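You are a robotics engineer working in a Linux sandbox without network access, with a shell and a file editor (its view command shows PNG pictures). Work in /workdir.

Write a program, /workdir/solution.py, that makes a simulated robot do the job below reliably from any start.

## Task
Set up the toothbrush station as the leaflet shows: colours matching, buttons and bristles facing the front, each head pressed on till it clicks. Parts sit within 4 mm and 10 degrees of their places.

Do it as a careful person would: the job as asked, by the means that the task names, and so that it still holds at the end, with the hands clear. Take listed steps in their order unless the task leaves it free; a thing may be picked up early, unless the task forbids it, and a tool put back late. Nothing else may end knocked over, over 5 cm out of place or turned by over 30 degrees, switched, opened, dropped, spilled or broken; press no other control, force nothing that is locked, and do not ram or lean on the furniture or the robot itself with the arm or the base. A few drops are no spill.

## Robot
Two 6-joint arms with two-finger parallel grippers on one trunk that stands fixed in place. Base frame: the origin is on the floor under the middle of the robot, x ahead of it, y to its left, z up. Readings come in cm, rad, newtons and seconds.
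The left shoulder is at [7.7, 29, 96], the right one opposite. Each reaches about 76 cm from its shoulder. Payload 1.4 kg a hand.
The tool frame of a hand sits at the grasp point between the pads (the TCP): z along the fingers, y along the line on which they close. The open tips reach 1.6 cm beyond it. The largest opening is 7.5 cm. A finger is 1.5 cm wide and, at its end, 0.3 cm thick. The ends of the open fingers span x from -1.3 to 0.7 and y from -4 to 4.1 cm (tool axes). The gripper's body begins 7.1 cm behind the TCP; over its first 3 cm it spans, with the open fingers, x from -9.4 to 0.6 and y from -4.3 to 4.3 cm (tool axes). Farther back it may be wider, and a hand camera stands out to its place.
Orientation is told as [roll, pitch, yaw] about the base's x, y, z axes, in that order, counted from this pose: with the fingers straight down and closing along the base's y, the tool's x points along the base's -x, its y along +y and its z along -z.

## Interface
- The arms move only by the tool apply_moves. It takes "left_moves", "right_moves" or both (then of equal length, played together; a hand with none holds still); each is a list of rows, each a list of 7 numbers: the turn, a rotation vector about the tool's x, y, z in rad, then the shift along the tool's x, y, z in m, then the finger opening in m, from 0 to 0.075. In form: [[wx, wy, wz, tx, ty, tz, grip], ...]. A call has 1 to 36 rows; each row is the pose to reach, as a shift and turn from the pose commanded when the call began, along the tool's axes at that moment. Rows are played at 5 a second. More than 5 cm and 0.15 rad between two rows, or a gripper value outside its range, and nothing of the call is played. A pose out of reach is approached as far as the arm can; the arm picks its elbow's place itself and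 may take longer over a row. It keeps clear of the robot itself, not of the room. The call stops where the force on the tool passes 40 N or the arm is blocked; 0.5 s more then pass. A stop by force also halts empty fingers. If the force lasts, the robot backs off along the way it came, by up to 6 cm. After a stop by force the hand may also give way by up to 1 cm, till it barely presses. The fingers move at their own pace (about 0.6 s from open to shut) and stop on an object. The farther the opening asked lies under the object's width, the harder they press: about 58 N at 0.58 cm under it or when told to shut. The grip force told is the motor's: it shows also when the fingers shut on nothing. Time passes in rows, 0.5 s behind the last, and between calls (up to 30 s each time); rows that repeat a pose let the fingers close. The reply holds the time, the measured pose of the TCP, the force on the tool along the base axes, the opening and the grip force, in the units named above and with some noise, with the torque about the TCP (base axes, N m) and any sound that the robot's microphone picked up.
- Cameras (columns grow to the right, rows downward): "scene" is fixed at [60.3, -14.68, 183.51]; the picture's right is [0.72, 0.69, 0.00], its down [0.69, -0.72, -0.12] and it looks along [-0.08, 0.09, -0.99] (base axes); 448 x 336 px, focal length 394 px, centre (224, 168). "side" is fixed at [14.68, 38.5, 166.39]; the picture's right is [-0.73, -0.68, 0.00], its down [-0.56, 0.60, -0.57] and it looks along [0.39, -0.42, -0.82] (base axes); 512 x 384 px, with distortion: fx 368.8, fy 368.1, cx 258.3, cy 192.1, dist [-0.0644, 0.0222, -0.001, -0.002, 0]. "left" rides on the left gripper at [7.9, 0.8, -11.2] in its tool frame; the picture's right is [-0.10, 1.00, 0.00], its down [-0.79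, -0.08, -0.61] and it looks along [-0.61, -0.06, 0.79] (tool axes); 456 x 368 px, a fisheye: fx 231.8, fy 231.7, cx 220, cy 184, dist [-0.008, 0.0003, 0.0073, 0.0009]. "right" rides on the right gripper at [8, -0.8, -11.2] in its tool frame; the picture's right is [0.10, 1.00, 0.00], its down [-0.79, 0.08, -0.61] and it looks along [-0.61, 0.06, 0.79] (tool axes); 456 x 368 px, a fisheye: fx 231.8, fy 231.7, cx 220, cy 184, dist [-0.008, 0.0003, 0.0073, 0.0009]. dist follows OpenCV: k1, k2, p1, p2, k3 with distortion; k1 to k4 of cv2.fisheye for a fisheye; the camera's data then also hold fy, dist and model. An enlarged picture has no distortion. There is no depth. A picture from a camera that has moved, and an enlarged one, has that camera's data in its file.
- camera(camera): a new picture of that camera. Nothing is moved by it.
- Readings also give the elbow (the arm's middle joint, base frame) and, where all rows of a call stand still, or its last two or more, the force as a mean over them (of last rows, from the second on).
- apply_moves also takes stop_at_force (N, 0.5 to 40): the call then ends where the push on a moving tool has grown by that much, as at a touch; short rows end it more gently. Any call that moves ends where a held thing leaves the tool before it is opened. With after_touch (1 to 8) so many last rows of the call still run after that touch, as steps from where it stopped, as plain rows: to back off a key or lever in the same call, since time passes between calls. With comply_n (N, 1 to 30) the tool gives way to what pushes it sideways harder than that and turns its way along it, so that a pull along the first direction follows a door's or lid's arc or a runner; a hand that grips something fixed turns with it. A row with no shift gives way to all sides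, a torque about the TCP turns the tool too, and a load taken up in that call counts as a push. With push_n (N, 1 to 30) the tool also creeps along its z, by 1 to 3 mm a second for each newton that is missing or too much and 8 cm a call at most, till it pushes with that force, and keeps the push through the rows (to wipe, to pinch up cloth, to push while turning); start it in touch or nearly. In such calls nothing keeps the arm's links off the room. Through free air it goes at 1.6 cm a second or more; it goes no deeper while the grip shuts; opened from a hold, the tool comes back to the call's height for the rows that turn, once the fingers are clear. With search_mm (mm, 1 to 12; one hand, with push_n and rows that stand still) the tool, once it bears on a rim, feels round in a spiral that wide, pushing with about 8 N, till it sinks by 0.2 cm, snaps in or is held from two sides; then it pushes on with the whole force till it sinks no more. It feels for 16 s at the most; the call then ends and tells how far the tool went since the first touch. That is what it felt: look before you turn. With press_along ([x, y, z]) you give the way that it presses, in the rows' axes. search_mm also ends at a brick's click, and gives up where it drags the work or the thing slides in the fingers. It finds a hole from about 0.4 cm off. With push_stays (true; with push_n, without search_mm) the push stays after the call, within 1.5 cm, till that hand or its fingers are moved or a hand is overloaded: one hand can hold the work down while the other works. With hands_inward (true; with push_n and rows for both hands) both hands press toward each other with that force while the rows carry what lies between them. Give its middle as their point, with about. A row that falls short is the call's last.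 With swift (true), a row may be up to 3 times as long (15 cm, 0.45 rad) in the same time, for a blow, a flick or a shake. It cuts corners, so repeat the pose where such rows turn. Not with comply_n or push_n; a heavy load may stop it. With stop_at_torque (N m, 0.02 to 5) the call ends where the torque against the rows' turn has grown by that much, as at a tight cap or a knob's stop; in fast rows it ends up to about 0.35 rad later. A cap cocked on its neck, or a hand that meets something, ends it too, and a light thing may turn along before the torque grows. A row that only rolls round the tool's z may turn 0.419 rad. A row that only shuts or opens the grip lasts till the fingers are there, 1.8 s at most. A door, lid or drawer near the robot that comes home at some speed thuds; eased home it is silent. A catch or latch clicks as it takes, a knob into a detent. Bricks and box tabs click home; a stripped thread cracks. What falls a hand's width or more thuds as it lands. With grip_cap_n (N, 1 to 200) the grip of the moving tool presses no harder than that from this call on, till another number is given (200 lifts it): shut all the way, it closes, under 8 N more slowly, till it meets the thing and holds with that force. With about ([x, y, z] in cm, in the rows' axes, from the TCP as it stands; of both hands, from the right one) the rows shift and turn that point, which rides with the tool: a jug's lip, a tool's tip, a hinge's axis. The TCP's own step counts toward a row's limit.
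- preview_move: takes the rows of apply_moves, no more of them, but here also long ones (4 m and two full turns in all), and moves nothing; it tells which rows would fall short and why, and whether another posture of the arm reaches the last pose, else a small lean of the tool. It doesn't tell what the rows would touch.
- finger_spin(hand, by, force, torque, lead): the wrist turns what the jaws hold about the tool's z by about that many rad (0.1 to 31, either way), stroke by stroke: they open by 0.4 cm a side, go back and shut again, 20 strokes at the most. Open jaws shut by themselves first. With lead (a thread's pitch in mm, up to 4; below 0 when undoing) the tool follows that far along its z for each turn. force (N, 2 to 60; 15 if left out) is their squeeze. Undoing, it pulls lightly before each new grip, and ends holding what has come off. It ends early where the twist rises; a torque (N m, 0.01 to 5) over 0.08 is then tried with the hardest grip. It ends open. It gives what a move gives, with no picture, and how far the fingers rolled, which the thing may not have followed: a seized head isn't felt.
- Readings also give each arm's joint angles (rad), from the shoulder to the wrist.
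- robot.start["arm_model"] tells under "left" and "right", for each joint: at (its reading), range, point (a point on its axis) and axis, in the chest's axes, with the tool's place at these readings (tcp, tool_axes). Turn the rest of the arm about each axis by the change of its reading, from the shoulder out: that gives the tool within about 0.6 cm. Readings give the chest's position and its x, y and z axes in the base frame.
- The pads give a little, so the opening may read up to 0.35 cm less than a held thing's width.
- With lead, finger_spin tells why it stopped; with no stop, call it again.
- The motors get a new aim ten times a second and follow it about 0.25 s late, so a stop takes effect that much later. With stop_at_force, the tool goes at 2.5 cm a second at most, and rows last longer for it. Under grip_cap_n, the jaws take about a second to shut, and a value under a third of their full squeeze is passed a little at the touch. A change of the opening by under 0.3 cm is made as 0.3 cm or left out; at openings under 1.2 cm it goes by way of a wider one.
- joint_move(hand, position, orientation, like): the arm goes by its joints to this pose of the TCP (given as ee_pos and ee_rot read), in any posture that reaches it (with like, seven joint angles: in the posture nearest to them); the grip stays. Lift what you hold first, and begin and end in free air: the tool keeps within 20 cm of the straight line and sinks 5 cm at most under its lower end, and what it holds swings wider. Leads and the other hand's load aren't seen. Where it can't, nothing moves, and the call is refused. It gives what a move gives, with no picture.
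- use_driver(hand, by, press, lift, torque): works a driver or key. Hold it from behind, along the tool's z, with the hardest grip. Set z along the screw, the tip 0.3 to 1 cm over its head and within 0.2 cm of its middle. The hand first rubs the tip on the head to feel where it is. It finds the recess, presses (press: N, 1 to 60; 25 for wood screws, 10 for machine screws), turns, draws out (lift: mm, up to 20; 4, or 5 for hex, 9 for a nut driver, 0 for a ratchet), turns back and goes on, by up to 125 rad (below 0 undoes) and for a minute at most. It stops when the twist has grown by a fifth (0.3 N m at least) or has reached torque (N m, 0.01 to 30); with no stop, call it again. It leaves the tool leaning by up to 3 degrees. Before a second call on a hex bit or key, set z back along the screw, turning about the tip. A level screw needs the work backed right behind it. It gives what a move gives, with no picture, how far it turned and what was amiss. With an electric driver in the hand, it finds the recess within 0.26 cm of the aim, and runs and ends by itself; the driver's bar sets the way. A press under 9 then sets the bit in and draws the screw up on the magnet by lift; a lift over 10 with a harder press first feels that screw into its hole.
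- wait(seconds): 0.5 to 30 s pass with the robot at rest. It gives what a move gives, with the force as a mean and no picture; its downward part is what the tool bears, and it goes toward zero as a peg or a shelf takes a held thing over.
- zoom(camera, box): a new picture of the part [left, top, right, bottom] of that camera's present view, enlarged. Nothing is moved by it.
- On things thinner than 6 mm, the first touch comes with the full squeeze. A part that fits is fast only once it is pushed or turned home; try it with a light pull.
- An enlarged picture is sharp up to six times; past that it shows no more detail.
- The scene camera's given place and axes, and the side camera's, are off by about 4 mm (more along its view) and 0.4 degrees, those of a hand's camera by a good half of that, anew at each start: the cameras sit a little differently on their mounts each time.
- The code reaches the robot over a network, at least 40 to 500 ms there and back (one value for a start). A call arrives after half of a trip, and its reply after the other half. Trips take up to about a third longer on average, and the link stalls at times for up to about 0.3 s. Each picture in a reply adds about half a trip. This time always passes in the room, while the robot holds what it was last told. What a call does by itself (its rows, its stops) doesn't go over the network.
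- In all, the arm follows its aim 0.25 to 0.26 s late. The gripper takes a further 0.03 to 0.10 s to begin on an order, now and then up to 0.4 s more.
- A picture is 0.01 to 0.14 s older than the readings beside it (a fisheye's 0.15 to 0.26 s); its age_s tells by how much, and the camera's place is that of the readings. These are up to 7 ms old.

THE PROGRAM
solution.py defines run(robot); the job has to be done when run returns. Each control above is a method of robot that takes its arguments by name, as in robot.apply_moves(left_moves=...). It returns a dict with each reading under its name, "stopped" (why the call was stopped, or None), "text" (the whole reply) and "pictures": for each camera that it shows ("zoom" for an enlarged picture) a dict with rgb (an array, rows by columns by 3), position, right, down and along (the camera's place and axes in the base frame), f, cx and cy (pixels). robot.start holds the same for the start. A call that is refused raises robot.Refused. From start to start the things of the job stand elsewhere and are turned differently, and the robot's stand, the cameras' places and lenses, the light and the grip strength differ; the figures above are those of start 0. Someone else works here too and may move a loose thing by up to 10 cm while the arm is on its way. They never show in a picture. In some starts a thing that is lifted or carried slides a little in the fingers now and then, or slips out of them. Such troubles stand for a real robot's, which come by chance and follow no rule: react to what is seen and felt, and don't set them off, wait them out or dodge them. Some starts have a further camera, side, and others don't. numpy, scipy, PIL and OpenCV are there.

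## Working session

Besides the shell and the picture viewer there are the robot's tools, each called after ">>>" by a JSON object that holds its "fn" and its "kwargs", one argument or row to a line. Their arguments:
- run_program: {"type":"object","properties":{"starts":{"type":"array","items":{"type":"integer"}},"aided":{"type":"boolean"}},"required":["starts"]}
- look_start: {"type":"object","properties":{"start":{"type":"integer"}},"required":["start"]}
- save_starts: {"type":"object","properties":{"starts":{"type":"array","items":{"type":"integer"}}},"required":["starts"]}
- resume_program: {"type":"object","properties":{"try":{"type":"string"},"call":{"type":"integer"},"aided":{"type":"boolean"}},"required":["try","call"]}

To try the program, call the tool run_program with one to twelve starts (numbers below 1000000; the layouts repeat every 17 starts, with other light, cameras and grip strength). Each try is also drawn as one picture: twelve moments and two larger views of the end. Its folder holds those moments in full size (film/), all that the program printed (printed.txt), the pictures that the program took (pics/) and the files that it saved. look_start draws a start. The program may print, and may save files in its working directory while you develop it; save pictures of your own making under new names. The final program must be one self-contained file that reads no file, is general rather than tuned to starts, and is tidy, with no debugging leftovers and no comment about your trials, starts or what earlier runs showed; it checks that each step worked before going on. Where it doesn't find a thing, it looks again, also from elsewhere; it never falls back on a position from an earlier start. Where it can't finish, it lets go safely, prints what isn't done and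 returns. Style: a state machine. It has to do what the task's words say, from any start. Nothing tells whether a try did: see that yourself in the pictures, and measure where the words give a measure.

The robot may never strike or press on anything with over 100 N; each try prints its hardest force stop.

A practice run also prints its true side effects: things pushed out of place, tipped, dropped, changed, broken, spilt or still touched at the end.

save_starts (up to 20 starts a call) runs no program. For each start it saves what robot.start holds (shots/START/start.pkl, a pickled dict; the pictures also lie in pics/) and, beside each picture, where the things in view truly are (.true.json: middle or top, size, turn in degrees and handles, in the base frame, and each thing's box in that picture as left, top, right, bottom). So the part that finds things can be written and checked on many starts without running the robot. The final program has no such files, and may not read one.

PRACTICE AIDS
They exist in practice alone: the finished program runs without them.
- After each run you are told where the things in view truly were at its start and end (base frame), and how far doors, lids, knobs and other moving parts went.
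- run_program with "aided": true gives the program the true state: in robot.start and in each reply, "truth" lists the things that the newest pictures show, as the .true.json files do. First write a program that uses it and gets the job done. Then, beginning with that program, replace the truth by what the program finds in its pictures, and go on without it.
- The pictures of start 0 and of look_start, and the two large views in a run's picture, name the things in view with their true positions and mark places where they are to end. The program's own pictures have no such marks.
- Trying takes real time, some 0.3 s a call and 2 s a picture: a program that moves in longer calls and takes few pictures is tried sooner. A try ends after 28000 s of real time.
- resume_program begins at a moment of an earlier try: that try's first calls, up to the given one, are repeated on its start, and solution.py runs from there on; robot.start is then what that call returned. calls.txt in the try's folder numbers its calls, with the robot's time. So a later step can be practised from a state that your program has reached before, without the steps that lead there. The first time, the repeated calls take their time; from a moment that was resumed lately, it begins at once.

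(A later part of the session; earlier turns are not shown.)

```bash
cd /workdir && cat src/pa_task.py
```

```text
# ---------------------------------------------------------------------- task

HOVER = 1.3
RETRY_OFFSETS = [(0, 0, 0), (0, 0, 0), (0.15, 0, 0), (-0.15, 0, 0), (0, 0.15, 0), (0, -0.15, 0)]
MOST_TRIES, MOST_SEARCHES, MOST_SETBACKS = 10, 10, 40


class State(enum.Enum):
    SURVEY = enum.auto()
    CHOOSE = enum.auto()
    SEARCH = enum.auto()
    PLAN = enum.auto()
    FETCH = enum.auto()
    STAGE = enum.auto()
    CARRY = enum.auto()
    ALIGN = enum.auto()
    INSERT = enum.auto()
    PRESS = enum.auto()
    RELEASE = enum.auto()
    REVIEW = enum.auto()
    RECOVER = enum.auto()
    FINISH = enum.auto()
    END = enum.auto()


class Job:
    """A part and its seat, a point in the axes of its base. The part is free of the base from the
    height clear above the seat, and is guided by it below the height mouth."""

    def __init__(self, name, kind, colour, base, seat, clear, mouth):
        self.part = Body(name, kind, PART_SHAPES[kind](colour), colour)
        self.name, self.kind, self.base, self.seat = name, kind, base, seat
        self.clear, self.mouth = clear, mouth
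        self.turn_cost = np.where((YAWS == 0) | (kind not in FACED), 0,
                                  6 + 0.05 * abs(YAWS) if kind == "handle" else np.inf)
        self.tries = self.searches = self.snags = 0
        self.checked, self.last_seen = True, None


def leaflet_steps(socket_colours):
    """The jobs in the leaflet's order: handles, rings, heads, timer, beaker."""
    def in_station(name, kind, colour, hole):
        return Job(name, kind, colour, "station", hole - WELL_DEPTH * EZ, WELL_DEPTH + 0.1, WELL_DEPTH + 0.1)

    def on_handle(kind, own_colour, colour, seat, mouth):
        return Job("%s for the %s handle" % (kind, colour), kind, own_colour, colour + " handle", seat * EZ,
                   SHAFT_TIP - seat, mouth - seat)
    return [[in_station(c + " handle", "handle", c, hole) for c, hole in zip(socket_colours, SOCKETS)],
            [on_handle("ring", c, c, SHOULDER, COLLAR_TOP) for c in socket_colours],
            [on_handle("head", "pale", c, COLLAR_TOP, SHAFT_TIP) for c in socket_colours],
            [in_station("timer", "timer", "purple", WELLS["timer"])],
            [in_station("beaker", "beaker", "blue", WELLS["beaker"])]]


class Task(Worker):
    """The state machine. Each state is a method that returns the next state; a setback in any
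    of them leads to RECOVER."""

    def __init__(self, robot):
        super().__init__(robot)
        self.steps, self.jobs, self.reviewed = [], [], False
        self.job = self.arm = self.grasp = self.stopover = None
        self.yaw, self.cameras, self.misses, self.setbacks = 0, [], 0, 0

    def run(self):
        state = State.SURVEY
        while state is not State.END:
            try:
                state = getattr(self, state.name.lower())()
            except Setback as setback:
                print("Setback:", setback)
                self.setbacks += 1
                state = State.RECOVER if self.setbacks < MOST_SETBACKS + 3 else State.END
        left = [job.name for job in self.jobs if not self.done(job)
                or (job.kind in FACED and abs(self.present_yaw(job)) > 10)] if self.jobs else ["everything"]
        print("Not done: " + ", ".join(left) if left else "The station is set up.")

    # ---- how things stand

    def goal(self, job, yaw=0.0):
        return Pose(self.world.pose(job.base).out(job.seat), self.world.pose("station").R @ yawed(yaw))

    def goal_costs(self, job):
        if job.base not in self.world.bodies:
            return []
        return self.planner.goal_costs(job.part, self.goal(job), job.turn_cost, job.clear + HOVER)

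    def found(self, job):
        return job.name in self.world.bodies and job.part.sure

    def present_yaw(self, job):
        return heading(self.goal(job).R.T @ self.world.pose(job.name).R[:, 0])

    def misfit(self, job):
        """How far (cm) a part's foot is beside and above its seat, and its tilt (degrees)."""
        miss = self.goal(job).inverse() @ self.world.pose(job.name)
        return norm(miss.p[:2]), miss.p[2], angle_between(miss.axis, EZ)

    def seated(self, job):
        if not self.found(job) or job.part.parent != job.base:
            return False
        beside, above, tilt = self.misfit(job)
        return np.hypot(beside, above) < 0.3 and tilt < 7

    def yaws(self, job):
        """The turns from the front of a handle and of the head that is clicked on it and turns with it."""
        heads = [other for other in self.jobs if other.kind == "head" and other.base == job.name]
        yaws = np.array([self.present_yaw(each) for each in [job] + list(filter(self.seated, heads))])
        return yaws[abs(yaws - yaws[0]) < 20]

    def done(self, job):
        if job.kind != "handle" or not self.seated(job):
            return self.seated(job)
        return abs(self.yaws(job)).max() < 6 or abs(self.yaws(job).mean()) < 2.5

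    def engaged(self, job):
        """Whether a part is in its socket or on its shaft."""
        beside, above, tilt = self.misfit(job)
        return beside < 0.35 and above < job.mouth - 0.4 and tilt < 12

    def lose(self, job):
        job.last_seen = self.world.middle(job.name)
        self.world.forget(job.name)

    # ---- finding

    def survey(self):
        if not self.find_station():
            return State.FINISH
        self.go_round()
        self.map_table()
        self.steps = leaflet_steps(self.world.bodies["station"].colour)
        self.jobs = sum(self.steps, [])
        for job in sorted(self.jobs, key=lambda job: -WIDTH[job.kind]):
            self.spot(job.part)
        return State.CHOOSE

    def choose(self):
        """What is in a hand comes first, then what is not found, then a look at earlier steps."""
        due = self.due()
        for self.arm in self.arms.values():
            load = self.planner.load(self.arm)
            if load:
                self.job = next(job for job in self.jobs if job.part is load)
                return State.CARRY if self.job in due and self.grips(self.arm, load) else State.STAGE
        lacking = [job for job in self.jobs if not (self.found(job) and self.plausible(job.part))]
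        if lacking:
            self.job = min(lacking, key=lambda job: job.name not in self.world.bodies)
            return State.SEARCH
        for job in self.jobs:
            job.last_seen = self.world.middle(job.name)
            job.checked &= bool(due) or self.reviewed
        self.reviewed = not due
        self.job = next((job for job in self.jobs if not job.checked), None)
        return State.REVIEW if self.job else State.PLAN if due else State.FINISH

    def due(self):
        """The open jobs of the first step that is not done."""
        for step in self.steps:
            if not all(self.done(job) for job in step):
                return [job for job in step if not self.done(job) and job.base in self.world.bodies]
        return []

    def search(self):
        """Makes sure of a part. If it is not where it seemed, looks at its seat and round about."""
        job, world = self.job, self.world
        if job.name in world.bodies:
            if self.examine(job.name):
                job.searches, job.checked = 0, True
                return State.CHOOSE
            self.dismiss(job)
        job.searches += 1
        if job.searches > MOST_SEARCHES:
            return State.FINISH
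        if job.searches % 4 == 1 and job.base in world.bodies and job.last_seen is not None:
            if norm(job.last_seen - self.goal(job).p) < 14:
                job.part.sure = False
                world.put(job.part, job.base, world.pose(job.base).inverse() @ self.goal(job), RATTLE)
                return State.SEARCH
        if job.searches % 2 == 0 or not self.album:
            if job.last_seen is not None and job.searches % 4 != 0:
                self.go_about(job.last_seen, 0.04 * job.searches)
            else:
                self.go_round(0.02 * job.searches)
        self.spot(job.part)
        return State.CHOOSE

    def dismiss(self, job):
        """Gives up the place where a part seemed to be."""
        self.mirages.setdefault(job.name, []).append(self.world.pose(job.name) @ Pose(job.part.middle))
        self.world.forget(job.name)

    def review(self):
        """Looks once more at a part that is in place."""
        self.examine(self.job.name)
        self.job.checked = True
        return State.CHOOSE

    # ---- moving a part

    def plan(self):
        """Chooses the next move: straight to a seat, by way of the table, or of a part in the way."""
        due = sorted(self.due(), key=self.rank)
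        moves = ((job, self.planner.transfer(job.part, self.goal_costs(job), self.free_spots())) for job in due)
        chosen = next(((job, move) for job, move in moves if move), None) or self.way_out(due[0])
        if chosen:
            self.job, (self.arm, self.grasp, self.stopover) = chosen
            self.job.tries += 1
        if any(job.tries > MOST_TRIES or job.snags > MOST_TRIES for job in self.jobs):
            return State.FINISH
        return State.FETCH if chosen else State.CHOOSE

    def rank(self, job):
        """What was begun comes first, then what is nearest, so that no part passes over its like."""
        x, y, _ = self.world.pose("board").into(self.world.middle(job.name))
        return job.tries == 0, abs(y) if job.kind == "handle" else x

    def way_out(self, job):
        """For a job with no move: by turns looks at its part again, clears the way, and seeks it elsewhere."""
        job.snags += 1
        if job.snags % 4 == 0:
            self.dismiss(job)
        job.part.sure = job.snags % 4 > 1
        return self.clearing_move(job) if job.snags % 4 == 3 else None

    def clearing_move(self, job):
        """The nearest loose part's job, and a move that takes that part out of the way."""
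        place, spots = self.world.middle(job.name), self.free_spots()
        loose = [other for other in self.jobs if other is not job and other.base == "station" and not self.done(other)]
        for other in sorted(loose, key=lambda other: norm(self.world.middle(other.name) - place)):
            if norm(self.world.middle(other.name) - place) < 20:
                move = self.planner.transfer(other.part, self.goal_costs(other), spots[norm(spots - place) > 22], True)
                if move:
                    return other, move
        return None

    def fetch(self):
        """Takes a part. One that is in place already and needs only a push or a small turn stays there."""
        job, arm = self.job, self.arm
        self.album, self.mirages, self.misses, self.sounds = [], {}, 0, ""
        in_place = (self.stopover is None and job.part.parent == job.base and self.engaged(job)
                    and abs(self.present_yaw(job)) < 20)
        self.take(arm, job.part, self.grasp)
        if in_place:
            self.yaw, self.cameras = self.wanted_yaw(job), [arm]
            self.glide(arm, self.holding(job.part, self.goal(job, self.yaw), self.misfit(job)[1] + 0.1), 0.4)
            return State.INSERT
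        self.glide(arm, arm.hand().shifted(LIFT * EZ), 0.7)
        self.see(arm, [job.name])
        if not self.grips(arm, job.part):
            raise Setback("the %s has slipped" % job.name)
        return State.CARRY if self.stopover is None else State.STAGE

    def wanted_yaw(self, job):
        """The turn at which to leave a part: if a head is askew on its handle, they share the error."""
        yaws = self.yaws(job)
        return yaws[0] - yaws.mean() if job.kind in FACED else yaws[0]

    def stage(self):
        job, stopover, self.stopover = self.job, self.stopover, None
        if stopover is None:
            self.grasp = job.part.local.inverse()
            stopover = self.planner.resting_place(self.arm, job.part, self.goal_costs(job), self.free_spots())
        if stopover is None:
            raise Setback("there is no place for the %s" % job.name)
        self.put_down(self.arm, job.part, stopover, self.grasp)
        return State.CHOOSE

    def carry(self):
        """Brings the part above its seat, and the other hand's camera to watch."""
        job, arm = self.job, self.arm
        costs = job.turn_cost + self.planner.stance_cost(
            arm, job.part, self.holding(job.part, self.goal(job, YAWS)), job.clear + HOVER)
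        if self.misses >= len(RETRY_OFFSETS) or not np.isfinite(costs).any():
            return State.STAGE
        self.yaw = YAWS[costs.argmin()] + self.wanted_yaw(job) * (job.kind in FACED)
        self.travel(arm, arm.joints_for(self.holding(job.part, self.goal(job, self.yaw), job.clear + HOVER)))
        watched = self.watch(arm, self.goal(job).p + (job.clear + 0.5) * EZ, [job.name, job.base])
        self.cameras = [arm] + [self.planner.other(arm)] * watched
        return State.ALIGN

    def sight(self):
        """Measures the part and its base with the cameras at hand. Returns the part's matches."""
        job, world = self.job, self.world
        points = np.vstack([star(self.goal(job).p + job.mouth * EZ, 3), world.pose(job.name).out(job.part.skin)])
        return [self.see(arm, [job.name, job.base], 0.5, points)[0] for arm in self.cameras]

    def align(self):
        """Brings the part over its seat as the cameras see it. A handle whose button does not show
        goes in as it is held, and is turned later."""
        job, arm = self.job, self.arm
        for _ in range(4):
            before = self.holding(job.part, self.goal(job, self.yaw), job.clear + HOVER - 0.3)
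            facing, matches = self.present_yaw(job), self.sight()
            spun = wrapped(self.present_yaw(job) - facing)
            if job.kind == "handle" and abs(spun) > 10 and (self.misses > 1 or self.world.vague(job.part)):
                self.yaw += spun
            after = self.holding(job.part, self.goal(job, self.yaw), job.clear + HOVER - 0.3)
            if not self.grips(arm, job.part) or job.base not in self.world.bodies:
                raise Setback("the %s has slipped" % job.name)
            if norm(before.to(after)[3:]) > 0.25 or norm(before.to(after)[:3]) > 2.5:
                self.misses += 1
                return State.CARRY
            steady = norm(before.to(after)[:3]) < 0.15 and norm(arm.hand().to(after)[:3]) < 0.4
            if steady and any(match.ok for match in matches):
                return State.INSERT
            self.glide(arm, after, 0.5)
        self.misses += 1
        return State.INSERT if any(match.ok for match in matches) else State.CARRY

    def insert(self):
        job, arm = self.job, self.arm
        seat = self.goal(job, self.yaw).shifted(RETRY_OFFSETS[self.misses % len(RETRY_OFFSETS)])
        if not self.engaged(job):
            if job.clear > job.mouth:
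                self.glide(arm, self.holding(job.part, seat, job.mouth + 1.0), 0.4)
            self.aim_down(arm, job.part, seat, job.mouth)
        height = self.lower(arm, job.part, seat, job.mouth, -0.1)
        if job.kind == "head" and height < job.mouth - 0.4:
            return State.PRESS
        if height < 0.5:
            return State.RELEASE
        self.misses += 1
        self.glide(arm, self.holding(job.part, seat, job.clear + HOVER), 0.4)
        self.unsettle(job.base)
        return State.ALIGN if self.misses < len(RETRY_OFFSETS) else State.STAGE

    def unsettle(self, base):
        """A handle that was touched may have moved in its socket."""
        for job in self.jobs:
            if job.name == base:
                job.checked = False
                self.world.loosen(base, spread([0.06, 0.06, 0], [0.2, 0.2, 1.5]))

    def press(self):
        self.push_home(self.arm, self.job.part, self.goal(self.job))
        return State.RELEASE

    def release(self):
        """Lets the part go on its seat, and looks how it sits. A head that has not clicked sits higher."""
        job, part = self.job, self.job.part
        proud = job.kind == "head" and not self.clicked()
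        rest = self.goal(job, self.present_yaw(job)).shifted(0.7 * proud * EZ)
        play = 0.08 if job.base == "station" else 0.03
        self.let_go(self.arm, part, job.base, rest, spread([play, play, 0.06 + 0.3 * proud], [0.5, 0.5, 2.5]))
        self.unsettle(job.base)
        part.sure = any(match.ok for match in self.sight()) and part.sure
        return State.CHOOSE

    # ---- ending

    def recover(self):
        """Sees what the hands still hold, and takes them clear."""
        self.stopover = None
        for arm in self.arms.values():
            self.stay(arm, 4)
            load = self.planner.load(arm)
            if load and arm.opening < 0.3:
                self.lose(next(job for job in self.jobs if job.part is load))
            if "station" in self.world.bodies:
                self.withdraw(arm)
            if arm.opening < 0.3:
                self.set_grip(arm, 2.0)
        return State.FINISH if self.setbacks >= MOST_SETBACKS else State.CHOOSE if self.jobs else State.SURVEY

    def finish(self):
        """Puts down what is still held, and takes the hands away."""
        for arm in self.arms.values():
            load = self.planner.load(arm)
            place = load and self.planner.resting_place(arm, load, [], self.free_spots())
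            if place:
                self.put_down(arm, load, place, load.local.inverse())
            self.park(arm)
        return State.END


def run(robot):
    Task(robot).run()
```

```bash
cd /workdir && cat src/p9_skills.py src/p7_rig.py
```

```text
# ------------------------------------------------------------------ handling

GRIP_FORCE = {"handle": 35, "ring": 12, "head": 200, "timer": 20, "beaker": 20}
PRESS_FORCE = 34
STEP = 0.2


class Worker(Scout):
    """Takes parts, fits them and lets them go."""

    def __init__(self, robot):
        super().__init__(robot)
        self.doubted = set()

    def take(self, arm, body, grasp):
        """Shuts the fingers on a part. grasp is the hand's pose in the part's axes."""
        def hand(back=0.0):
            return self.world.pose(body.name).spun_like(lying.R) @ grasp @ Pose(-back * EZ)
        lying = self.world.pose(body.name)
        planned = hand()
        opening = self.planner.opening(arm, body, planned)
        self.park(self.planner.other(arm))
        self.travel(arm, arm.joints_for(hand(BACK_OFF)), opening)
        self.confirm(arm, body)
        change = planned.to(hand())
        if norm(change[:3]) > 1.2 or norm(change[3:]) > 0.25:
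            raise Setback("the %s has shifted" % body.name)
        self.glide(arm, hand(BACK_OFF - 1))
        self.glide(arm, hand(), stop_at_force=18)
        self.see(arm, [body.name], 1.5, seek=False)
        self.settle(arm, hand(), 0.08, 3)
        self.set_grip(arm, 0.0, GRIP_FORCE[body.kind])
        if not self.grips(arm, body):
            body.sure = False
            self.set_grip(arm, opening)
            raise Setback("the fingers did not shut on the %s" % body.name)
        self.attach(arm, body)

    def confirm(self, arm, body):
        """Checks that a part is still there. If it did not show from here before and was there
        all the same, it need not show now."""
        match, = self.see(arm, [body.name], 1.5)
        if body.name in self.doubted:
            self.doubted.discard(body.name)
        elif not match.ok:
            body.sure = False
            self.doubted.add(body.name)
            raise Setback("the %s is not where it was" % body.name)

    @staticmethod
    def grips(arm, body):
        return -0.7 < arm.opening - WIDTH[body.kind] < 0.3

    def attach(self, arm, body):
        """The fingers have shut on a part: it rides with the hand, centred between them."""
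        world = self.world
        world.hand_over(body.name, arm.side)
        body.sure = True
        world.loosen(body.name, spread([0.05, 0.3, 0.05], [2, 1.0, 2]) + spread(0, [0, 0, 3], body.local.R))
        ends = np.array([-1, 1]) * max(body.middle[2], 1.5)

        def model():
            points = body.local.out(body.middle + along(ends, EZ))
            A = np.zeros((2, len(world.cov)))
            A[:, world.slots[body.name]] = [lever(points.mean(0), point)[1] for point in points]
            return points[:, 1], A
        world.update(model, np.eye(2) / 0.03 ** 2, np.zeros(2))

    @staticmethod
    def holding(body, pose, height=0.0):
        """The hand's pose that has a held part this high above a pose."""
        return pose.shifted(height * EZ) @ body.local.inverse()

    def offset(self, body, pose):
        return self.world.pose(body.name).p - pose.p

    def watch(self, arm, point, names):
        """Has the other hand's camera look at a point across this hand's line of sight."""
        sight = unit(square_to(point - self.world.eye(arm).p, EZ))
        return self.view(self.planner.other(arm), star(point, 0.7), 17,
                         lambda way: 2 * (way @ sight) ** 2 + 4 * (way[:, 2] + 0.55) ** 2, names)

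    def nudge(self, arm, hand, **how):
        self.play(arm, np.tile(arm.joints_for(hand), (2, 1)), **how)

    def aim_down(self, arm, body, seat, mouth):
        """Brings a held part to just above the mouth over its seat. It comes from above each
        time, since the joints' friction is then the same and can be made up for."""
        for attempt in range(5):
            if attempt:
                self.nudge(arm, self.holding(body, seat, mouth + 5 * STEP), free=False)
            for height in mouth + STEP * np.arange(4, 0, -1):
                self.nudge(arm, self.holding(body, seat, height))
            if norm(self.offset(body, seat)[:2]) < 0.08 + 0.02 * attempt:
                break

    def lower(self, arm, body, seat, mouth, last):
        """Lowers a held part until it bears on something or is at the height last above its seat,
        and steers it till it is past the mouth. Returns the height that it has come to."""
        height = reached = self.offset(body, seat)[2]
        while height > last and reached - height < 0.4:
            guided = reached < mouth - 0.3
            height = max(height - STEP * (1.5 if guided else 1), last)
            self.nudge(arm, self.holding(body, seat, height), free=False)
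            reached = self.offset(body, seat)[2]
            if not guided and reached - height < STEP:
                arm.bias += 0.4 * (arm.joints_for(self.holding(body, seat, reached)) - arm.q)
        return reached

    def push(self, arm, body, seat, force):
        """Bears straight down on a held part with this force, and keeps it over its seat."""
        there = self.holding(body, seat, self.offset(body, seat)[2])
        arm.bias += 0.5 * (arm.joints_for(there) - arm.q)
        arm.bear(body.local.p, force * EZ)
        self.nudge(arm, there, free=False)

    def push_home(self, arm, body, seat):
        """Pushes a held part down ever harder till it clicks, then eases off."""
        unloaded, force = arm.bias.copy(), 0.0
        for _ in range(24):
            if self.clicked() or arm.force[2] > PRESS_FORCE or self.offset(body, seat)[2] < -1.5:
                break
            force = min(force + (4 if force < 20 else 2.5), arm.force[2] + 8)
            self.push(arm, body, seat, force)
        for left in (0.75, 0.5, 0.25, 0, 0):
            arm.bias = unloaded + min(2 * left + 0.5, 1) * (arm.bias - unloaded)
            self.push(arm, body, seat, left * force)

    def clicked(self):
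        return "snap" in self.sounds or "click" in self.sounds

    def let_go(self, arm, body, parent, pose, cov):
        """Opens the fingers, where the part will come to rest at this pose, and backs away."""
        self.nudge(arm, arm.hand(), free=False)
        self.set_grip(arm, WIDTH[body.kind] + SPARE)
        self.world.put(body, parent, self.world.pose(parent).inverse() @ pose, cov)
        self.glide(arm, arm.hand() @ Pose(-BACK_OFF * EZ))

    def put_down(self, arm, body, stage, grasp):
        """Puts a held part down at a free pose on the table or the board, chosen for this grasp."""
        hand = stage @ grasp
        self.park(self.planner.other(arm))
        self.travel(arm, arm.joints_for(self.holding(body, stage.spun_like(hand.R @ body.local.R), LIFT)))
        self.see(arm, [body.name], 4.0)
        stage = stage.spun_like(hand.R @ body.local.R)
        self.glide(arm, self.holding(body, stage, 0.9), 0.6)
        self.lower(arm, body, stage, 0.0, -0.5)
        rest = stage.shifted(square_to(self.offset(body, stage), EZ))
        rolls = spread(0, [0, 0, 20 * (stage.axis[2] < 0.5)], stage.R)
        self.let_go(arm, body, "table", rest, spread([0.4, 0.4, 0.05], [1, 1, 3]) + rolls)
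        body.sure = False

    def withdraw(self, arm):
        """Takes the hand out of a tight place: upward with a part, else rather backward."""
        hand, load = arm.hand(), self.planner.load(arm)
        ways = [EZ] if load else [-hand.axis, unit(EZ - hand.axis), EZ]
        paths = [arm.joints_for(line(hand, hand.shifted(BACK_OFF * way), 1.0)) for way in ways]
        paths = [path for path in paths if arm.leeway(path).min() > 0]
        rooms = [min(self.planner.room(arm, path, arm.opening, passing=True).min(), 0.3) for path in paths]
        if paths and hand.p[2] < self.level() + 26:
            self.follow(arm, paths[int(np.argmax(rooms))], 0.7)

# ----------------------------------------------------------------------- rig

# How far a thing may be from where it is thought to be: in the fingers, where it is only guessed,
# where it was seen to rest, and on its seat.
SLIP = spread([0.5, 0.03, 0.5], [2, 8, 2])
GUESS = spread(0.5, 7)
SLIDE = spread([0.5, 0.5, 0.05], [0.7, 0.7, 7])
RATTLE = spread([0.1, 0.1, 0.3], [0.5, 0.5, 8])


class Setback(Exception):
    """A step has not gone as planned."""


class Rig:
    """The robot's two arms and cameras, with the world as it is known."""

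    def __init__(self, robot):
        self.robot = robot
        self.arms = {side: Arm(robot.start, side) for side in ("left", "right")}
        self.world = World(self.arms)
        self.planner = Planner(self.world)
        self.sounds, self.steady = "", True

    # ---- moving

    def send(self, arm, rows, **how):
        rows = np.c_[turn_of(rows.R), rows.p / 100, np.full(len(rows.p), arm.grip / 100)]
        try:
            reply = self.robot.apply_moves(**{arm.side + "_moves": rows.round(6).tolist()}, **how)
        except self.robot.Refused as refusal:
            raise Setback("a move of the %s arm was refused: %s" % (arm.side, refusal)) from None
        self.note(reply)
        self.steady = False
        if reply["stopped"] or any("out of reach" in key for key in reply):
            arm.anchor()
            raise self.obstruction(arm, arm.q, reply["stopped"] or "a move was out of the %s arm's reach" % arm.side)

    def obstruction(self, arm, q, reason):
        """A setback at a posture, which is shunned from now on unless a held part may be to blame."""
        if not self.planner.load(arm):
            self.planner.obstructed[arm.side].append(q)
        return Setback(reason)

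    def note(self, reply):
        for arm in self.arms.values():
            self.world.arm_moved(arm, arm.read(reply))
        self.sounds += str(reply.get("heard", ""))

    def play(self, arm, postures, free=True, **how):
        """Moves through joint postures, one a row, leading each joint by what friction and strain
        hold it back. What a free move falls short by is made up for in the next ones."""
        aims, before = [], arm.q
        for step in np.diff(np.vstack([arm.q, postures]), axis=0):
            arm.trend = np.clip(arm.trend + step / STIR, -1, 1)
            aims.append(arm.trend * FRICTION_LAG - arm.strain * SERVO_GIVE + arm.bias)
        aims = postures + np.array(aims)
        rows = arm.chain(arm.told)[0].inverse() @ arm.chain(aims)[0]
        self.send(arm, Pose.join([line(Pose(), rows[0], 2.8), rows[1:]]), **how)
        arm.told, short = aims[-1], postures[-1] - arm.q
        miss = arm.chain(arm.q)[0].to(arm.chain(postures[-1])[0])
        if free and (norm(miss[:3]) > 2.5 or norm(miss[3:]) > 0.09):
            self.play(arm, np.tile(arm.q, (2, 1)), free=False)
            raise self.obstruction(arm, arm.q, "the %s arm did not get where it was sent" % arm.side)
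        if free:
            arm.bias += short * (0.4 + 0.5 * ramp(norm(arm.q - before), 0.05, 0.5))

    def stay(self, arm, rows=2, **how):
        self.send(arm, Pose(np.zeros((rows, 3))), **how)

    def set_grip(self, arm, opening, force=200):
        arm.grip = opening
        self.stay(arm, grip_cap_n=force)

    def follow(self, arm, corners, pace=3.5, **how):
        """Goes by straight lines in joint space through postures, at up to pace cm a row."""
        path = between(np.vstack([arm.q, corners]), 0.02)
        tools = arm.chain(path)[0]
        steps = tools[:-1].to(tools[1:])
        size = np.maximum(norm(steps[:, :3]) / pace, norm(steps[:, 3:]) / min(0.11, 0.04 * pace))
        way = np.r_[0, np.cumsum(size + 1e-9)]
        count = int(way[-1]) + 2
        marks = np.r_[(np.arange(1, count) - 0.5) / (count - 1), 1, 1] * way[-1]
        postures = np.array([np.interp(marks, way, joint) for joint in path.T]).T
        for rows in np.array_split(postures, len(postures) // 32 + 1):
            self.play(arm, rows, **how)

    def glide(self, arm, hand, pace=1.0, **how):
        """Moves the hand on a straight line to a pose."""
        self.follow(arm, arm.joints_for(line(arm.hand(), hand, 1.0)), pace, **how)

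    def settle(self, arm, hand, within, tries):
        """Closes the gap that friction leaves between the hand and a pose."""
        for _ in range(tries):
            miss = arm.hand().to(hand)
            if norm(miss[:3]) < within and norm(miss[3:]) < within / 8:
                break
            self.play(arm, np.tile(arm.joints_for(hand), (2, 1)))

    def travel(self, arm, q, grip=None):
        """Goes to a posture by a clear path, with the other arm out of the way if need be."""
        opening = max(arm.opening, grip or 0)
        route = self.planner.route(arm, q, opening)
        other = self.planner.other(arm)
        if route is None and not self.parked(other):
            way = self.planner.route(other, self.planner.parking(other), other.opening)
            if way is not None:
                self.drive(other, way)
                route = self.planner.route(arm, q, opening)
        if route is None:
            self.planner.obstructed[arm.side].append(q)
            raise Setback("there is no clear path for the %s arm" % arm.side)
        arm.grip = arm.grip if grip is None else grip
        self.drive(arm, route)

    def drive(self, arm, route):
        """Follows a route. Where the empty hand meets something unknown, it backs off."""
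        load, path = self.planner.load(arm), between(np.vstack([arm.q, route]), 0.02)
        try:
            self.follow(arm, route, 2.5 if load else 3.5)
        except Setback:
            if not load:
                self.follow(arm, path[max(norm(path - arm.q).argmin() - 8, 0)], 1.5)
            raise
        if load:
            self.world.loosen(load.name, spread([0.06, 0.01, 0.06], [0.2, 0.8, 0.2]))

    def parked(self, arm):
        return norm(arm.q - self.planner.parking(arm)) < 0.1

    def park(self, arm):
        if not self.parked(arm):
            self.travel(arm, self.planner.parking(arm))

    # ---- looking

    def view(self, arm, points, distance, cost_of_way, but=(), lowest=0.0):
        """Brings a camera to where it sees these points. False if there is no such place."""
        for q in itertools.islice(self.planner.vantages(arm, points, distance, cost_of_way, but, lowest), 4):
            route = self.planner.route(arm, q, arm.opening)
            if route is not None:
                self.drive(arm, route)
                return True
        return False

    def look(self, arm, points):
        """An enlarged picture of these points from a hand's camera, once the arms have come to rest."""
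        if not self.steady:
            self.note(self.robot.wait(seconds=0.7))
            self.steady = True
        data = self.robot.zoom(camera=arm.side, box=arm.window(points))["pictures"]["zoom"]
        picture = Picture(data, arm.gains)
        q = arm.solve(picture.eye @ arm.mount.inverse())
        self.world.arm_moved(arm, q - arm.q)
        arm.q, picture.eye = q, self.world.eye(arm)
        return picture

    def see(self, arm, names, margin=1.0, points=None, seek=True):
        """Pictures some things, or these points of them, and measures them. Returns their matches."""
        world = self.world
        if points is None:
            points = np.vstack([world.pose(name).out(world.bodies[name].skin) for name in names])
        margin += min(2.5 * world.doubt(names[0], arm.side, points.mean(0)), 3)
        return self.measure(arm, self.look(arm, star(points[:, None], margin).reshape(-1, 3)), names, seek)

    def freedom(self, body):
        if not body.loose:
            return SLIP if body.parent in self.arms else RATTLE
        return SLIDE + spread(0, [0, 0, 7], body.local.R) if body.sure else GUESS

    def measure(self, arm, picture, names, seek=True):
        """Refines all that a picture shows, and may seek the named things farther off. A part
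        that is missing from it is no longer sure."""
        world, matches = self.world, {}
        bodies = [world.bodies["station"], world.bodies["board"]]
        for body in bodies + sorted(world.parts(), key=lambda part: part.name not in names):
            jump = self.freedom(body) if seek and body.name in names else None
            matches[body.name] = world.measure(picture, arm, body.name, jump)
            if matches[body.name].absent and body.kind in LENGTH and not world.carried(body.name):
                body.sure = False
        return [matches[name] for name in names]
```

```bash
cd /workdir && cat src/p6_plan.py
```

```text
# ------------------------------------------------------------------ planning

ROBOT_BODY = (Block([-60, -50, 0], [17, 50, 93]), Block([-60, -10, 0], [7, 10, 200]))
FAR = 3.0

# For each kind of part: the heights on its axis where it may be held, the best of them, and how
# far beyond the TCP its axis then lies.
HOLDS = {"handle": ((1.3, 2.8, 4.3, 5.4, 6.5, 7.5, 8.7, 9.9, 11.3), 7.0, 0.3),
         "ring": ((0.5,), 0.5, 1.0),
         "head": ((0.8, 1.5, 2.0, 2.4, 3.1, 3.8), 2.2, 0.6),
         "timer": ((1.0, 2.5, 4.3, 6.0, 7.4), 6.5, 0.2),
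         "beaker": ((1.6, 3.0, 4.4, 5.8, 7.0), 5.8, 0.0)}
PITCHES = np.arange(-150, 151, 5)
YAWS = np.arange(-180, 180, 10)
BACK_OFF = 4.5
SPARE = 1.2
LIFT = 3.2
DEAD_END = 20.0


def shape_distance(body, points):
    return np.min([part.distance(points) for part in body.solids], 0)


class Grasps:
    """The ways to hold a part: poses of the hand in the part's axes, by hold and by yaw."""

    def __init__(self, body, arm):
        (heights, best, depth), width = HOLDS[body.kind], WIDTH[body.kind]
        style, height, pitch, yaw = combinations(range(3), heights, PITCHES, YAWS)
        R, cos, sin = aim(pitch, yaw), np.cos(np.radians(pitch)), np.sin(np.radians(pitch))
        # Style 0 holds it deep in the pads. The others use the very tips, which then stay clear
        # of what it rests on: 1 if it lies, 2 if it is a ring that stands.
        overlap = width / 2 - 0.32
        depth = np.choose(style, [depth, 1.6 + (np.maximum(0.9 * cos, -0.7 * cos) - overlap)
                                  / np.maximum(abs(sin), 0.1), 1.25])
        if body.kind == "ring":
            height = np.where(style == 2, 0.18, -0.1) + (1.6 - depth) * abs(cos) + np.maximum(0.7 * sin, -0.9 * sin)
            height = np.where(style == 1, best, height)
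        self.hands = Pose(along(height, EZ) - along(depth, R[..., 2]), R)
        fits = np.choose(style, [True, (abs(sin) > 0.7) & (width < 3), (cos > 0.4) & (body.kind == "ring")])
        cost = (0.15 * (height - best)) ** 2 + 0.1 * (pitch < 0) + 0.4 * (style > 0)
        if body.kind == "head":
            cost += ramp(abs(pitch), 15, 70) + 1.5 * (abs(height - 2) > 1)
        else:
            cost += ramp(abs(pitch), 55, 150) + 2.0 * (body.kind == "handle") * (abs(height - best) > 3.5)
        self.cost = np.where(fits, cost, np.inf)
        shut, wide = arm.gripper_balls(width), arm.gripper_balls(width + SPARE)
        shut[FINGERS.stop:, 3] += 0.6
        for balls, back in ((shut, 0), (wide, 1), (wide, 2)):
            for live in batches(np.flatnonzero(np.isfinite(self.cost)), 1000):
                points = self.hands[live].out(balls[:, :3] - back * EZ)
                self.cost[live[(shape_distance(body, points) - balls[:, 3]).min(1) < -0.03]] = np.inf


class Planner:
    """Finds postures and paths that keep the arms clear of everything known."""

    def __init__(self, world):
        self.world, self.grasps = world, {}
        self.rng = np.random.default_rng(0)
        self.sides = [arm.points[0, 1] + 9 * arm.sign for arm in (world.arms["right"], world.arms["left"])]
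        self.obstructed = {side: [] for side in world.arms}

    def widen(self, points):
        """Notes that there is no wall as far to the sides as these points."""
        self.sides = [min(self.sides[0], points[:, 1].min()), max(self.sides[1], points[:, 1].max())]

    def other(self, arm):
        return self.world.arms["right" if arm.side == "left" else "left"]

    def load(self, arm):
        return next((b for b in self.world.bodies.values() if b.parent == arm.side), None)

    def room_gaps(self, centres, radii, skip=()):
        """How far each ball is from the walls, the table and the things on it, up to FAR."""
        world = self.world
        gaps = np.minimum(centres[..., 1] - self.sides[0], self.sides[1] - centres[..., 1])
        gaps = np.minimum(gaps, centres[..., 2] - world.pose("table").p[2])
        gaps, radii = np.minimum(gaps - radii, FAR), np.broadcast_to(radii, gaps.shape)
        for body in world.bodies.values():
            if body.name in skip or world.carried(body.name) or not body.solids:
                continue
            pose = world.pose(body.name)
            low, high = (corner + FAR * k for corner, k in zip(body.bounds(pose), (-1, 1)))
            close = np.nonzero((centres[..., 2] - radii < high[2]) & (centres[..., 1] - radii < high[1])
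                               & (centres[..., 1] + radii > low[1]) & (centres[..., 0] + radii > low[0]))
            points, sizes, found = pose.into(centres[close]), radii[close], gaps[close]
            for part in body.solids if len(points) else ():
                near = np.flatnonzero(norm(points - part.centre) < part.size + sizes + found)
                found[near] = np.minimum(found[near], part.distance(points[near]) - sizes[near])
            gaps[close] = found
        return gaps

    def room(self, arm, q, opening, skip=(), passing=False):
        """For each posture: the room that the arm has, as a share of what it should have.
        On the way it should have more, and its load and the other arm count as well."""
        hands, joints = arm.frames(q)
        balls, (links, link_radii) = arm.gripper_balls(opening), arm.link_balls(joints)
        if passing and self.load(arm):
            skin = self.load(arm).local.out(self.load(arm).skin)
            balls = np.vstack([np.c_[skin, np.zeros(len(skin))], balls])
        centres = np.concatenate([links[:, 7:], hands.out(balls[:, :3])], 1)
        radii = np.r_[link_radii[7:], balls[:, 3]]
        wish = np.interp(radii, (0.15, 1.0, 4.0), (1.5, 1.8, 2.8) if passing else (0.5, 1.2, 2.5))
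        gaps = self.room_gaps(centres, radii, skip)
        for block in ROBOT_BODY:
            gaps = np.minimum(gaps, block.distance(centres) - radii)
        ends = np.stack([centres[:, -1], hands.p], 1)
        room = np.minimum((gaps / wish).min(1), norm(ends[:, :, None] - links[:, None, :13]).min((1, 2)) - 7)
        if passing:
            theirs, their_radii = self.other(arm).balls()
            mine, bulky = (radii > 1.3) | (radii < 0.2), (their_radii > 1.3) | (their_radii < 0.2)
            apart = norm(centres[:, mine, None] - theirs[bulky]) - radii[mine, None] - their_radii[bulky]
            room = np.minimum(room, apart.min((1, 2)) / 4 - 0.25)
        for posture in self.obstructed[arm.side]:
            room = np.minimum(room, norm((q - posture) * (10, 10, 10, 4, 2, 2)))
        return room

    def parking(self, arm):
        """A high posture that leaves the middle free: as far to the arm's side as there is room."""
        postures = np.tile(arm.solve(Pose([32, arm.points[0, 1], 105], aim(20))), (7, 1))
        postures[:, 0] += arm.sign * arm.axes[0, 2] * np.radians(np.linspace(30, 0, 7))
        return postures[np.argmax(np.minimum(self.room(arm, postures, OPEN), 1.05))]

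    # ---- paths

    def route(self, arm, goal, opening):
        """The corners of a clear path in joint space from where the arm is to a posture: the
        first with room to spare, else the roomiest. None if there is none."""
        ends = np.array([arm.q, goal])
        first, last = self.room(arm, ends, opening, passing=True)
        best, best_room = None, min(first, last, 0.55) - 0.08
        for corners in self.detours(arm, ends) if last >= 0 else ():
            path = between(corners, 0.03)
            tools = arm.chain(path)[0]
            way = np.r_[0, np.cumsum(norm(np.diff(tools.p, axis=0)))]
            least = np.minimum(first + 0.06 * way, last + 0.06 * (way[-1] - way)) - 0.08
            room = self.room(arm, path, opening, passing=True)
            if (room > np.minimum(least, 0.9)).all():
                return corners[1:]
            if room.min() > best_room and (room > np.minimum(least, 0.5)).all():
                best, best_room = corners[1:], room.min()
        return best

    def detours(self, arm, ends):
        """Paths between two postures: the straight one, then ones by ever wider ways round."""
        yield ends
        hands = arm.frames(ends)[0]
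        for size in (3, 5, 8, 12, 18, 25):
            rises = [size * EZ, size * (EZ - 0.6 * EX), size * (0.7 * EZ - 0.7 * hands.axis)]
            rises += list(size * (0.6 * EZ + 0.6 * self.rng.normal(size=(8, 2, 3))))
            for rise in rises:
                up, down = hands.shifted(rise)
                straight = Pose.join([line(hands[0], up, 5), line(up, down, 9), line(down, hands[1], 5)])[:-1]
                for vias in map(arm.joints_for, (up, down, hands.shifted(rise), straight)):
                    if np.any(arm.leeway(vias) > 0):
                        yield np.vstack([ends[0], vias[arm.leeway(vias) > 0], ends[1]])
        for _ in range(60):
            vias = ends + self.rng.normal(size=(2, 6)) * 0.25 - (0, 0.35, 0, 0, 0, 0)
            if arm.leeway(vias).min() > 0:
                yield np.vstack([ends[0], vias, ends[1]])

    # ---- views

    def vantages(self, arm, points, distance, cost_of_way, but, lowest):
        """Postures from which the arm's camera sees these points, the best first, with the hand
        and its camera above the height lowest. cost_of_way judges the way the camera looks."""
        target = points.mean(0)
        pitch, yaw, aside, scale = combinations(np.arange(-10, 101, 11), np.arange(-96, 97, 12),
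                                                (-0.45, 0, 0.45), (0.8, 1, 1.3, 1.7))
        R = aim(pitch, yaw)
        way = turned(R, unit(np.c_[0 * aside - 0.25, aside, 0 * aside + 0.97]))
        eyes = target - along(distance * scale, way)
        hands = Pose(eyes - R @ arm.mount.p, R)
        q = arm.joints_for(hands)
        allowed = (arm.leeway(q) > 0.08) & (np.minimum(eyes[:, 2], hands.p[:, 2]) > lowest)
        cost = np.where(allowed, cost_of_way(way) + abs(np.log(scale)) + 0.4 * abs(aside)
                        + 0.08 * norm(q - arm.q), np.inf)
        order = np.argsort(cost)[:np.isfinite(cost).sum()]
        for batch in batches(order, 60):
            for i in batch[self.room(arm, q[batch], arm.grip, passing=True) > 1]:
                if self.world.hidden(points, eyes[i], but, [self.other(arm)]).mean() < 0.25:
                    yield q[i]

    # ---- grasps

    def stance_cost(self, arm, body, hands, lift=LIFT):
        """What it costs to take or leave a part with the hand at each of these poses: to go
        between there and above it with the part, and between there and behind it without."""
        stations = [(0, 0, SPARE), (lift, 0, 0), (0, BACK_OFF, SPARE), (0, BACK_OFF / 3, SPARE), (lift / 2, 0, 0)]
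        cost = 3 * hands.R[:, 2, 1] ** 2 + np.where(hands.axis[:, 2] > 0.2, np.inf, 0)
        cost[(arm.leeway(arm.solve(hands)) < -0.1) | (abs(hands.R[:, 2, 1]) > 0.6)] = np.inf
        postures = np.zeros((len(stations), len(cost), 6))
        for k, (rise, back, _) in enumerate(stations):
            live = np.flatnonzero(np.isfinite(cost))
            postures[k, live] = arm.joints_for(hands[live].shifted(rise * EZ - back * hands.axis[live]))
            leeway = arm.leeway(postures[k, live])
            cost[live] += np.where(leeway > 0.04, 0.3 * ramp(leeway, 0.5, 0) ** 2, np.inf)
        for k, (_, _, spare) in enumerate(stations):
            for live in batches(np.flatnonzero(np.isfinite(cost)), 1000):
                room = self.room(arm, postures[k, live], WIDTH[body.kind] + spare, [body.name])
                cost[live] += np.where(room > 0.25, ramp(room, 1.1, 0) ** 2, np.inf)
        for posture in self.obstructed[arm.side]:
            cost += ramp(norm(postures - posture).min(0), 0.7, 0.1)
        return cost

    def opening(self, arm, body, hand):
        """How far to open the fingers to take a part: generously, if there is room."""
        postures = arm.joints_for(hand.shifted(along([0, -1.5, -3], hand.axis)))
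        openings = np.minimum(WIDTH[body.kind] + SPARE + np.array([1.0, 0.5, 0]), OPEN)
        return max(openings, key=lambda opening: min(self.room(arm, postures, opening, [body.name]).min(), 0.5))

    def ways_to_hold(self, body, arm):
        if (body.kind, arm.side) not in self.grasps:
            self.grasps[body.kind, arm.side] = Grasps(body, arm)
        return self.grasps[body.kind, arm.side]

    def grasp_costs(self, arm, body, pose, lift=LIFT):
        """The cost of each way to hold a part at this pose, by hold and by yaw."""
        grasps = self.ways_to_hold(body, arm)
        cost, live = grasps.cost / 2, np.flatnonzero(np.isfinite(grasps.cost))
        cost[live] += self.stance_cost(arm, body, pose @ grasps.hands[live], lift)
        return cost.reshape(-1, len(YAWS))

    def goal_costs(self, body, goal, turn_cost, lift):
        """For each arm: the cost of each way to hold a part that is to be left at a goal.
        turn_cost says what it costs, by YAWS, to leave it turned there."""
        straight = [self.grasp_costs(arm, body, goal, lift) for arm in self.world.arms.values()]
        return [np.min([np.roll(costs, -yaw // 10, 1) + extra for yaw, extra in zip(YAWS, turn_cost)], 0)
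                for costs in straight]

    def staging_costs(self, arm, body, stages, costs):
        """For each of some poses of a part: the cheapest way to hold it there, with its cost."""
        grasps, costs = self.ways_to_hold(body, arm), costs.flatten()
        live, balls = np.flatnonzero(np.isfinite(costs)), arm.gripper_balls(WIDTH[body.kind] + SPARE)
        hands = stages[0] @ grasps.hands[live]
        lowest = (hands.out(balls[:, :3])[..., 2] - balls[:, 3]).min(1) - stages[0].out(body.skin)[:, 2].min()
        costs[live] += np.where((hands.axis[:, 2] < -0.3) & (lowest > 0.15), 6 * hands.R[:, 2, 1] ** 2, np.inf)
        jumbled = costs + self.rng.uniform(0, 0.7, len(costs))
        best = np.argsort(jumbled)[:min(14, np.isfinite(costs).sum())]
        found = np.full((len(stages.p), len(best) + 1), np.inf)
        if len(best):
            stage, way = combinations(range(len(stages.p)), best)
            found[:, :-1] = (costs[way] + self.stance_cost(arm, body, stages[stage] @ grasps.hands[way])).reshape(
                len(found), -1)
        return found.min(1), np.r_[best, 0][found.argmin(1)]

    @staticmethod
    def attitudes(body, grasp):
        """The ways a part may be put down from a grasp: standing, and lying under the hand."""
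        side = unit(cross(EZ, grasp.R[:, 1]))
        up = -side * np.sign(side @ grasp.axis + 1e-6)
        return ([np.eye(3)] * (body.kind != "handle")
                + [np.array([EZ, cross(up, EZ), up])] * (body.kind != "ring"))

    def detour(self, body, points):
        return norm(points - self.world.middle(body.name)) + norm(points - self.world.pose("board").p)

    def flat_poses(self, body, attitude, spots, count):
        """Poses of a part in this attitude on some of these spots: on the table, or well on the board."""
        board, chance = self.world.pose("board"), np.exp(-self.detour(body, spots) / 14)
        places = self.rng.choice(spots, count, p=chance / chance.sum())
        yaws = self.rng.uniform(0, 360, count)
        if body.kind == "handle":
            yaws[::4] = heading(board.R[:, 0])
        poses = Pose(places + self.rng.uniform(-0.7, 0.7, (count, 3)) * (1, 1, 0), yawed(yaws) @ attitude)
        poses = poses.shifted(-square_to(poses.R @ body.middle, EZ) - (body.skin @ attitude[2]).min() * EZ)
        footing = board.into(poses.out(body.skin[::5]))[..., :2]
        return poses[(abs(footing) < np.array(BOARD_HALF) - 0.6).all((1, 2)) | (places[:, 2] < board.p[2] - 0.5)]

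    def leaning_poses(self, attitude, count):
        """Poses of a handle that lies with its foot on the table and its neck on the board's front edge."""
        neck, y = self.rng.uniform((8.6, 3 - BOARD_HALF[1]), (10.2, BOARD_HALF[1] - 3), (count, 2)).T
        R = turn(along(-np.arcsin(BOARD_HEIGHT / neck), EY)) @ attitude
        over_edge = along(y, EY) + (-BOARD_HALF[0], 0, WIDTH["handle"] / 2)
        return self.world.pose("board") @ Pose(over_edge - along(neck, R[..., 2]), R)

    def stages(self, body, attitude, spots):
        """Free poses for a part in this attitude, and their costs. A good one is near, and one
        from which the part cannot roll toward the table's edge."""
        poses, firm = self.flat_poses(body, attitude, spots, 9000), KDTree(spots[:, :2])
        if body.kind == "handle":
            poses = Pose.join([poses, self.leaning_poses(attitude, 1500)])
        middles, roll = poses.out(body.middle), cross(poses.axis, EZ)
        astray = firm.query((middles + 8 * np.array([roll, -roll]))[..., :2])[0].max(0)
        costs = (0.015 * self.detour(body, middles) + 0.15 * np.maximum(astray - 1, 0)
                 + (3.0 if body.kind == "handle" else 0.5) * abs(roll @ self.world.pose("board").R[:, 0]))
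        fits = firm.query(poses.p[:, :2])[0] < 6.5
        for live in batches(np.flatnonzero(fits), 1000):
            fits[live] = self.room_gaps(poses[live].out(body.skin) + EZ, 0, [body.name]).min(1) > 0.97
        best = np.flatnonzero(fits)[np.argsort((costs - 0.8 * self.rng.gumbel(size=len(costs)))[fits])[:300]]
        return poses[best], costs[best]

    def best_stage(self, body, stages, costs, leave):
        """The cost and the index of the stage that is best, given the move from there to the goal.
        Where no stage has such a move, chance has a say, so that the next try begins differently."""
        live = np.flatnonzero(np.isfinite(costs))
        if not len(live):
            return np.inf, 0
        onward = [self.staging_costs(arm, body, stages[live], at_goal)[0]
                  for arm, at_goal in zip(self.world.arms.values(), leave)]
        costs = costs[live] + np.min(onward + [DEAD_END + self.rng.uniform(0, 1.5, len(live))], 0)
        return costs.min(), live[costs.argmin()]

    def transfer(self, body, leave, spots, aside=False):
        """The next move that brings a part toward a goal with the costs leave: an arm, the hand's
        pose in the part's axes, and where to put it down on the way (None: at the goal, unless
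        it is to go aside). None if there is no such move."""
        arms = list(self.world.arms.values())
        take = [self.grasp_costs(arm, body, self.world.pose(body.name)) for arm in arms]
        options = [(np.inf if aside else (a + b).min(), arm, (a + b).argmin(), None)
                   for arm, a, b in zip(arms, take, leave)]
        if aside or (min(option[0] for option in options) > 2.5 and np.min(leave) < np.inf):
            for arm, costs in zip(arms, take):
                options += self.staged_options(arm, body, costs, leave, spots) if costs.min() < np.inf else []
        cost, arm, way, stage = min(options, key=lambda option: option[0])
        return (arm, self.ways_to_hold(body, arm).hands[way], stage) if cost < np.inf else None

    def staged_options(self, arm, body, take, leave, spots):
        """Moves that put a part down, standing or lying, on its way to the goal."""
        least = np.inf
        for attitude in self.attitudes(body, self.ways_to_hold(body, arm).hands[take.argmin()]) * 3:
            stages, costs = self.stages(body, attitude, spots)
            if len(costs) and least > 3.5:
                first, ways = self.staging_costs(arm, body, stages, take)
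                cost, best = self.best_stage(body, stages, costs + first, leave)
                least = min(least, cost)
                yield 1.5 + cost, arm, ways[best], stages[best]

    def resting_place(self, arm, body, leave, spots):
        """A free pose in which the arm can put down the part that it holds, or None."""
        grasp, options = body.local.inverse(), [(np.inf, None)]
        for attitude in self.attitudes(body, grasp):
            stages, costs = self.stages(body, attitude, spots)
            costs += np.min([self.stance_cost(arm, body, stages.shifted(gap * EZ) @ grasp) + 2 * DEAD_END * gap
                             for gap in (0, 0.5, 1.0, 2.0, 4.0)], 0)
            if np.isfinite(costs).any():
                cost, best = self.best_stage(body, stages, costs, leave)
                options.append((cost, stages[best]))
        return min(options, key=lambda option: option[0])[1]
```

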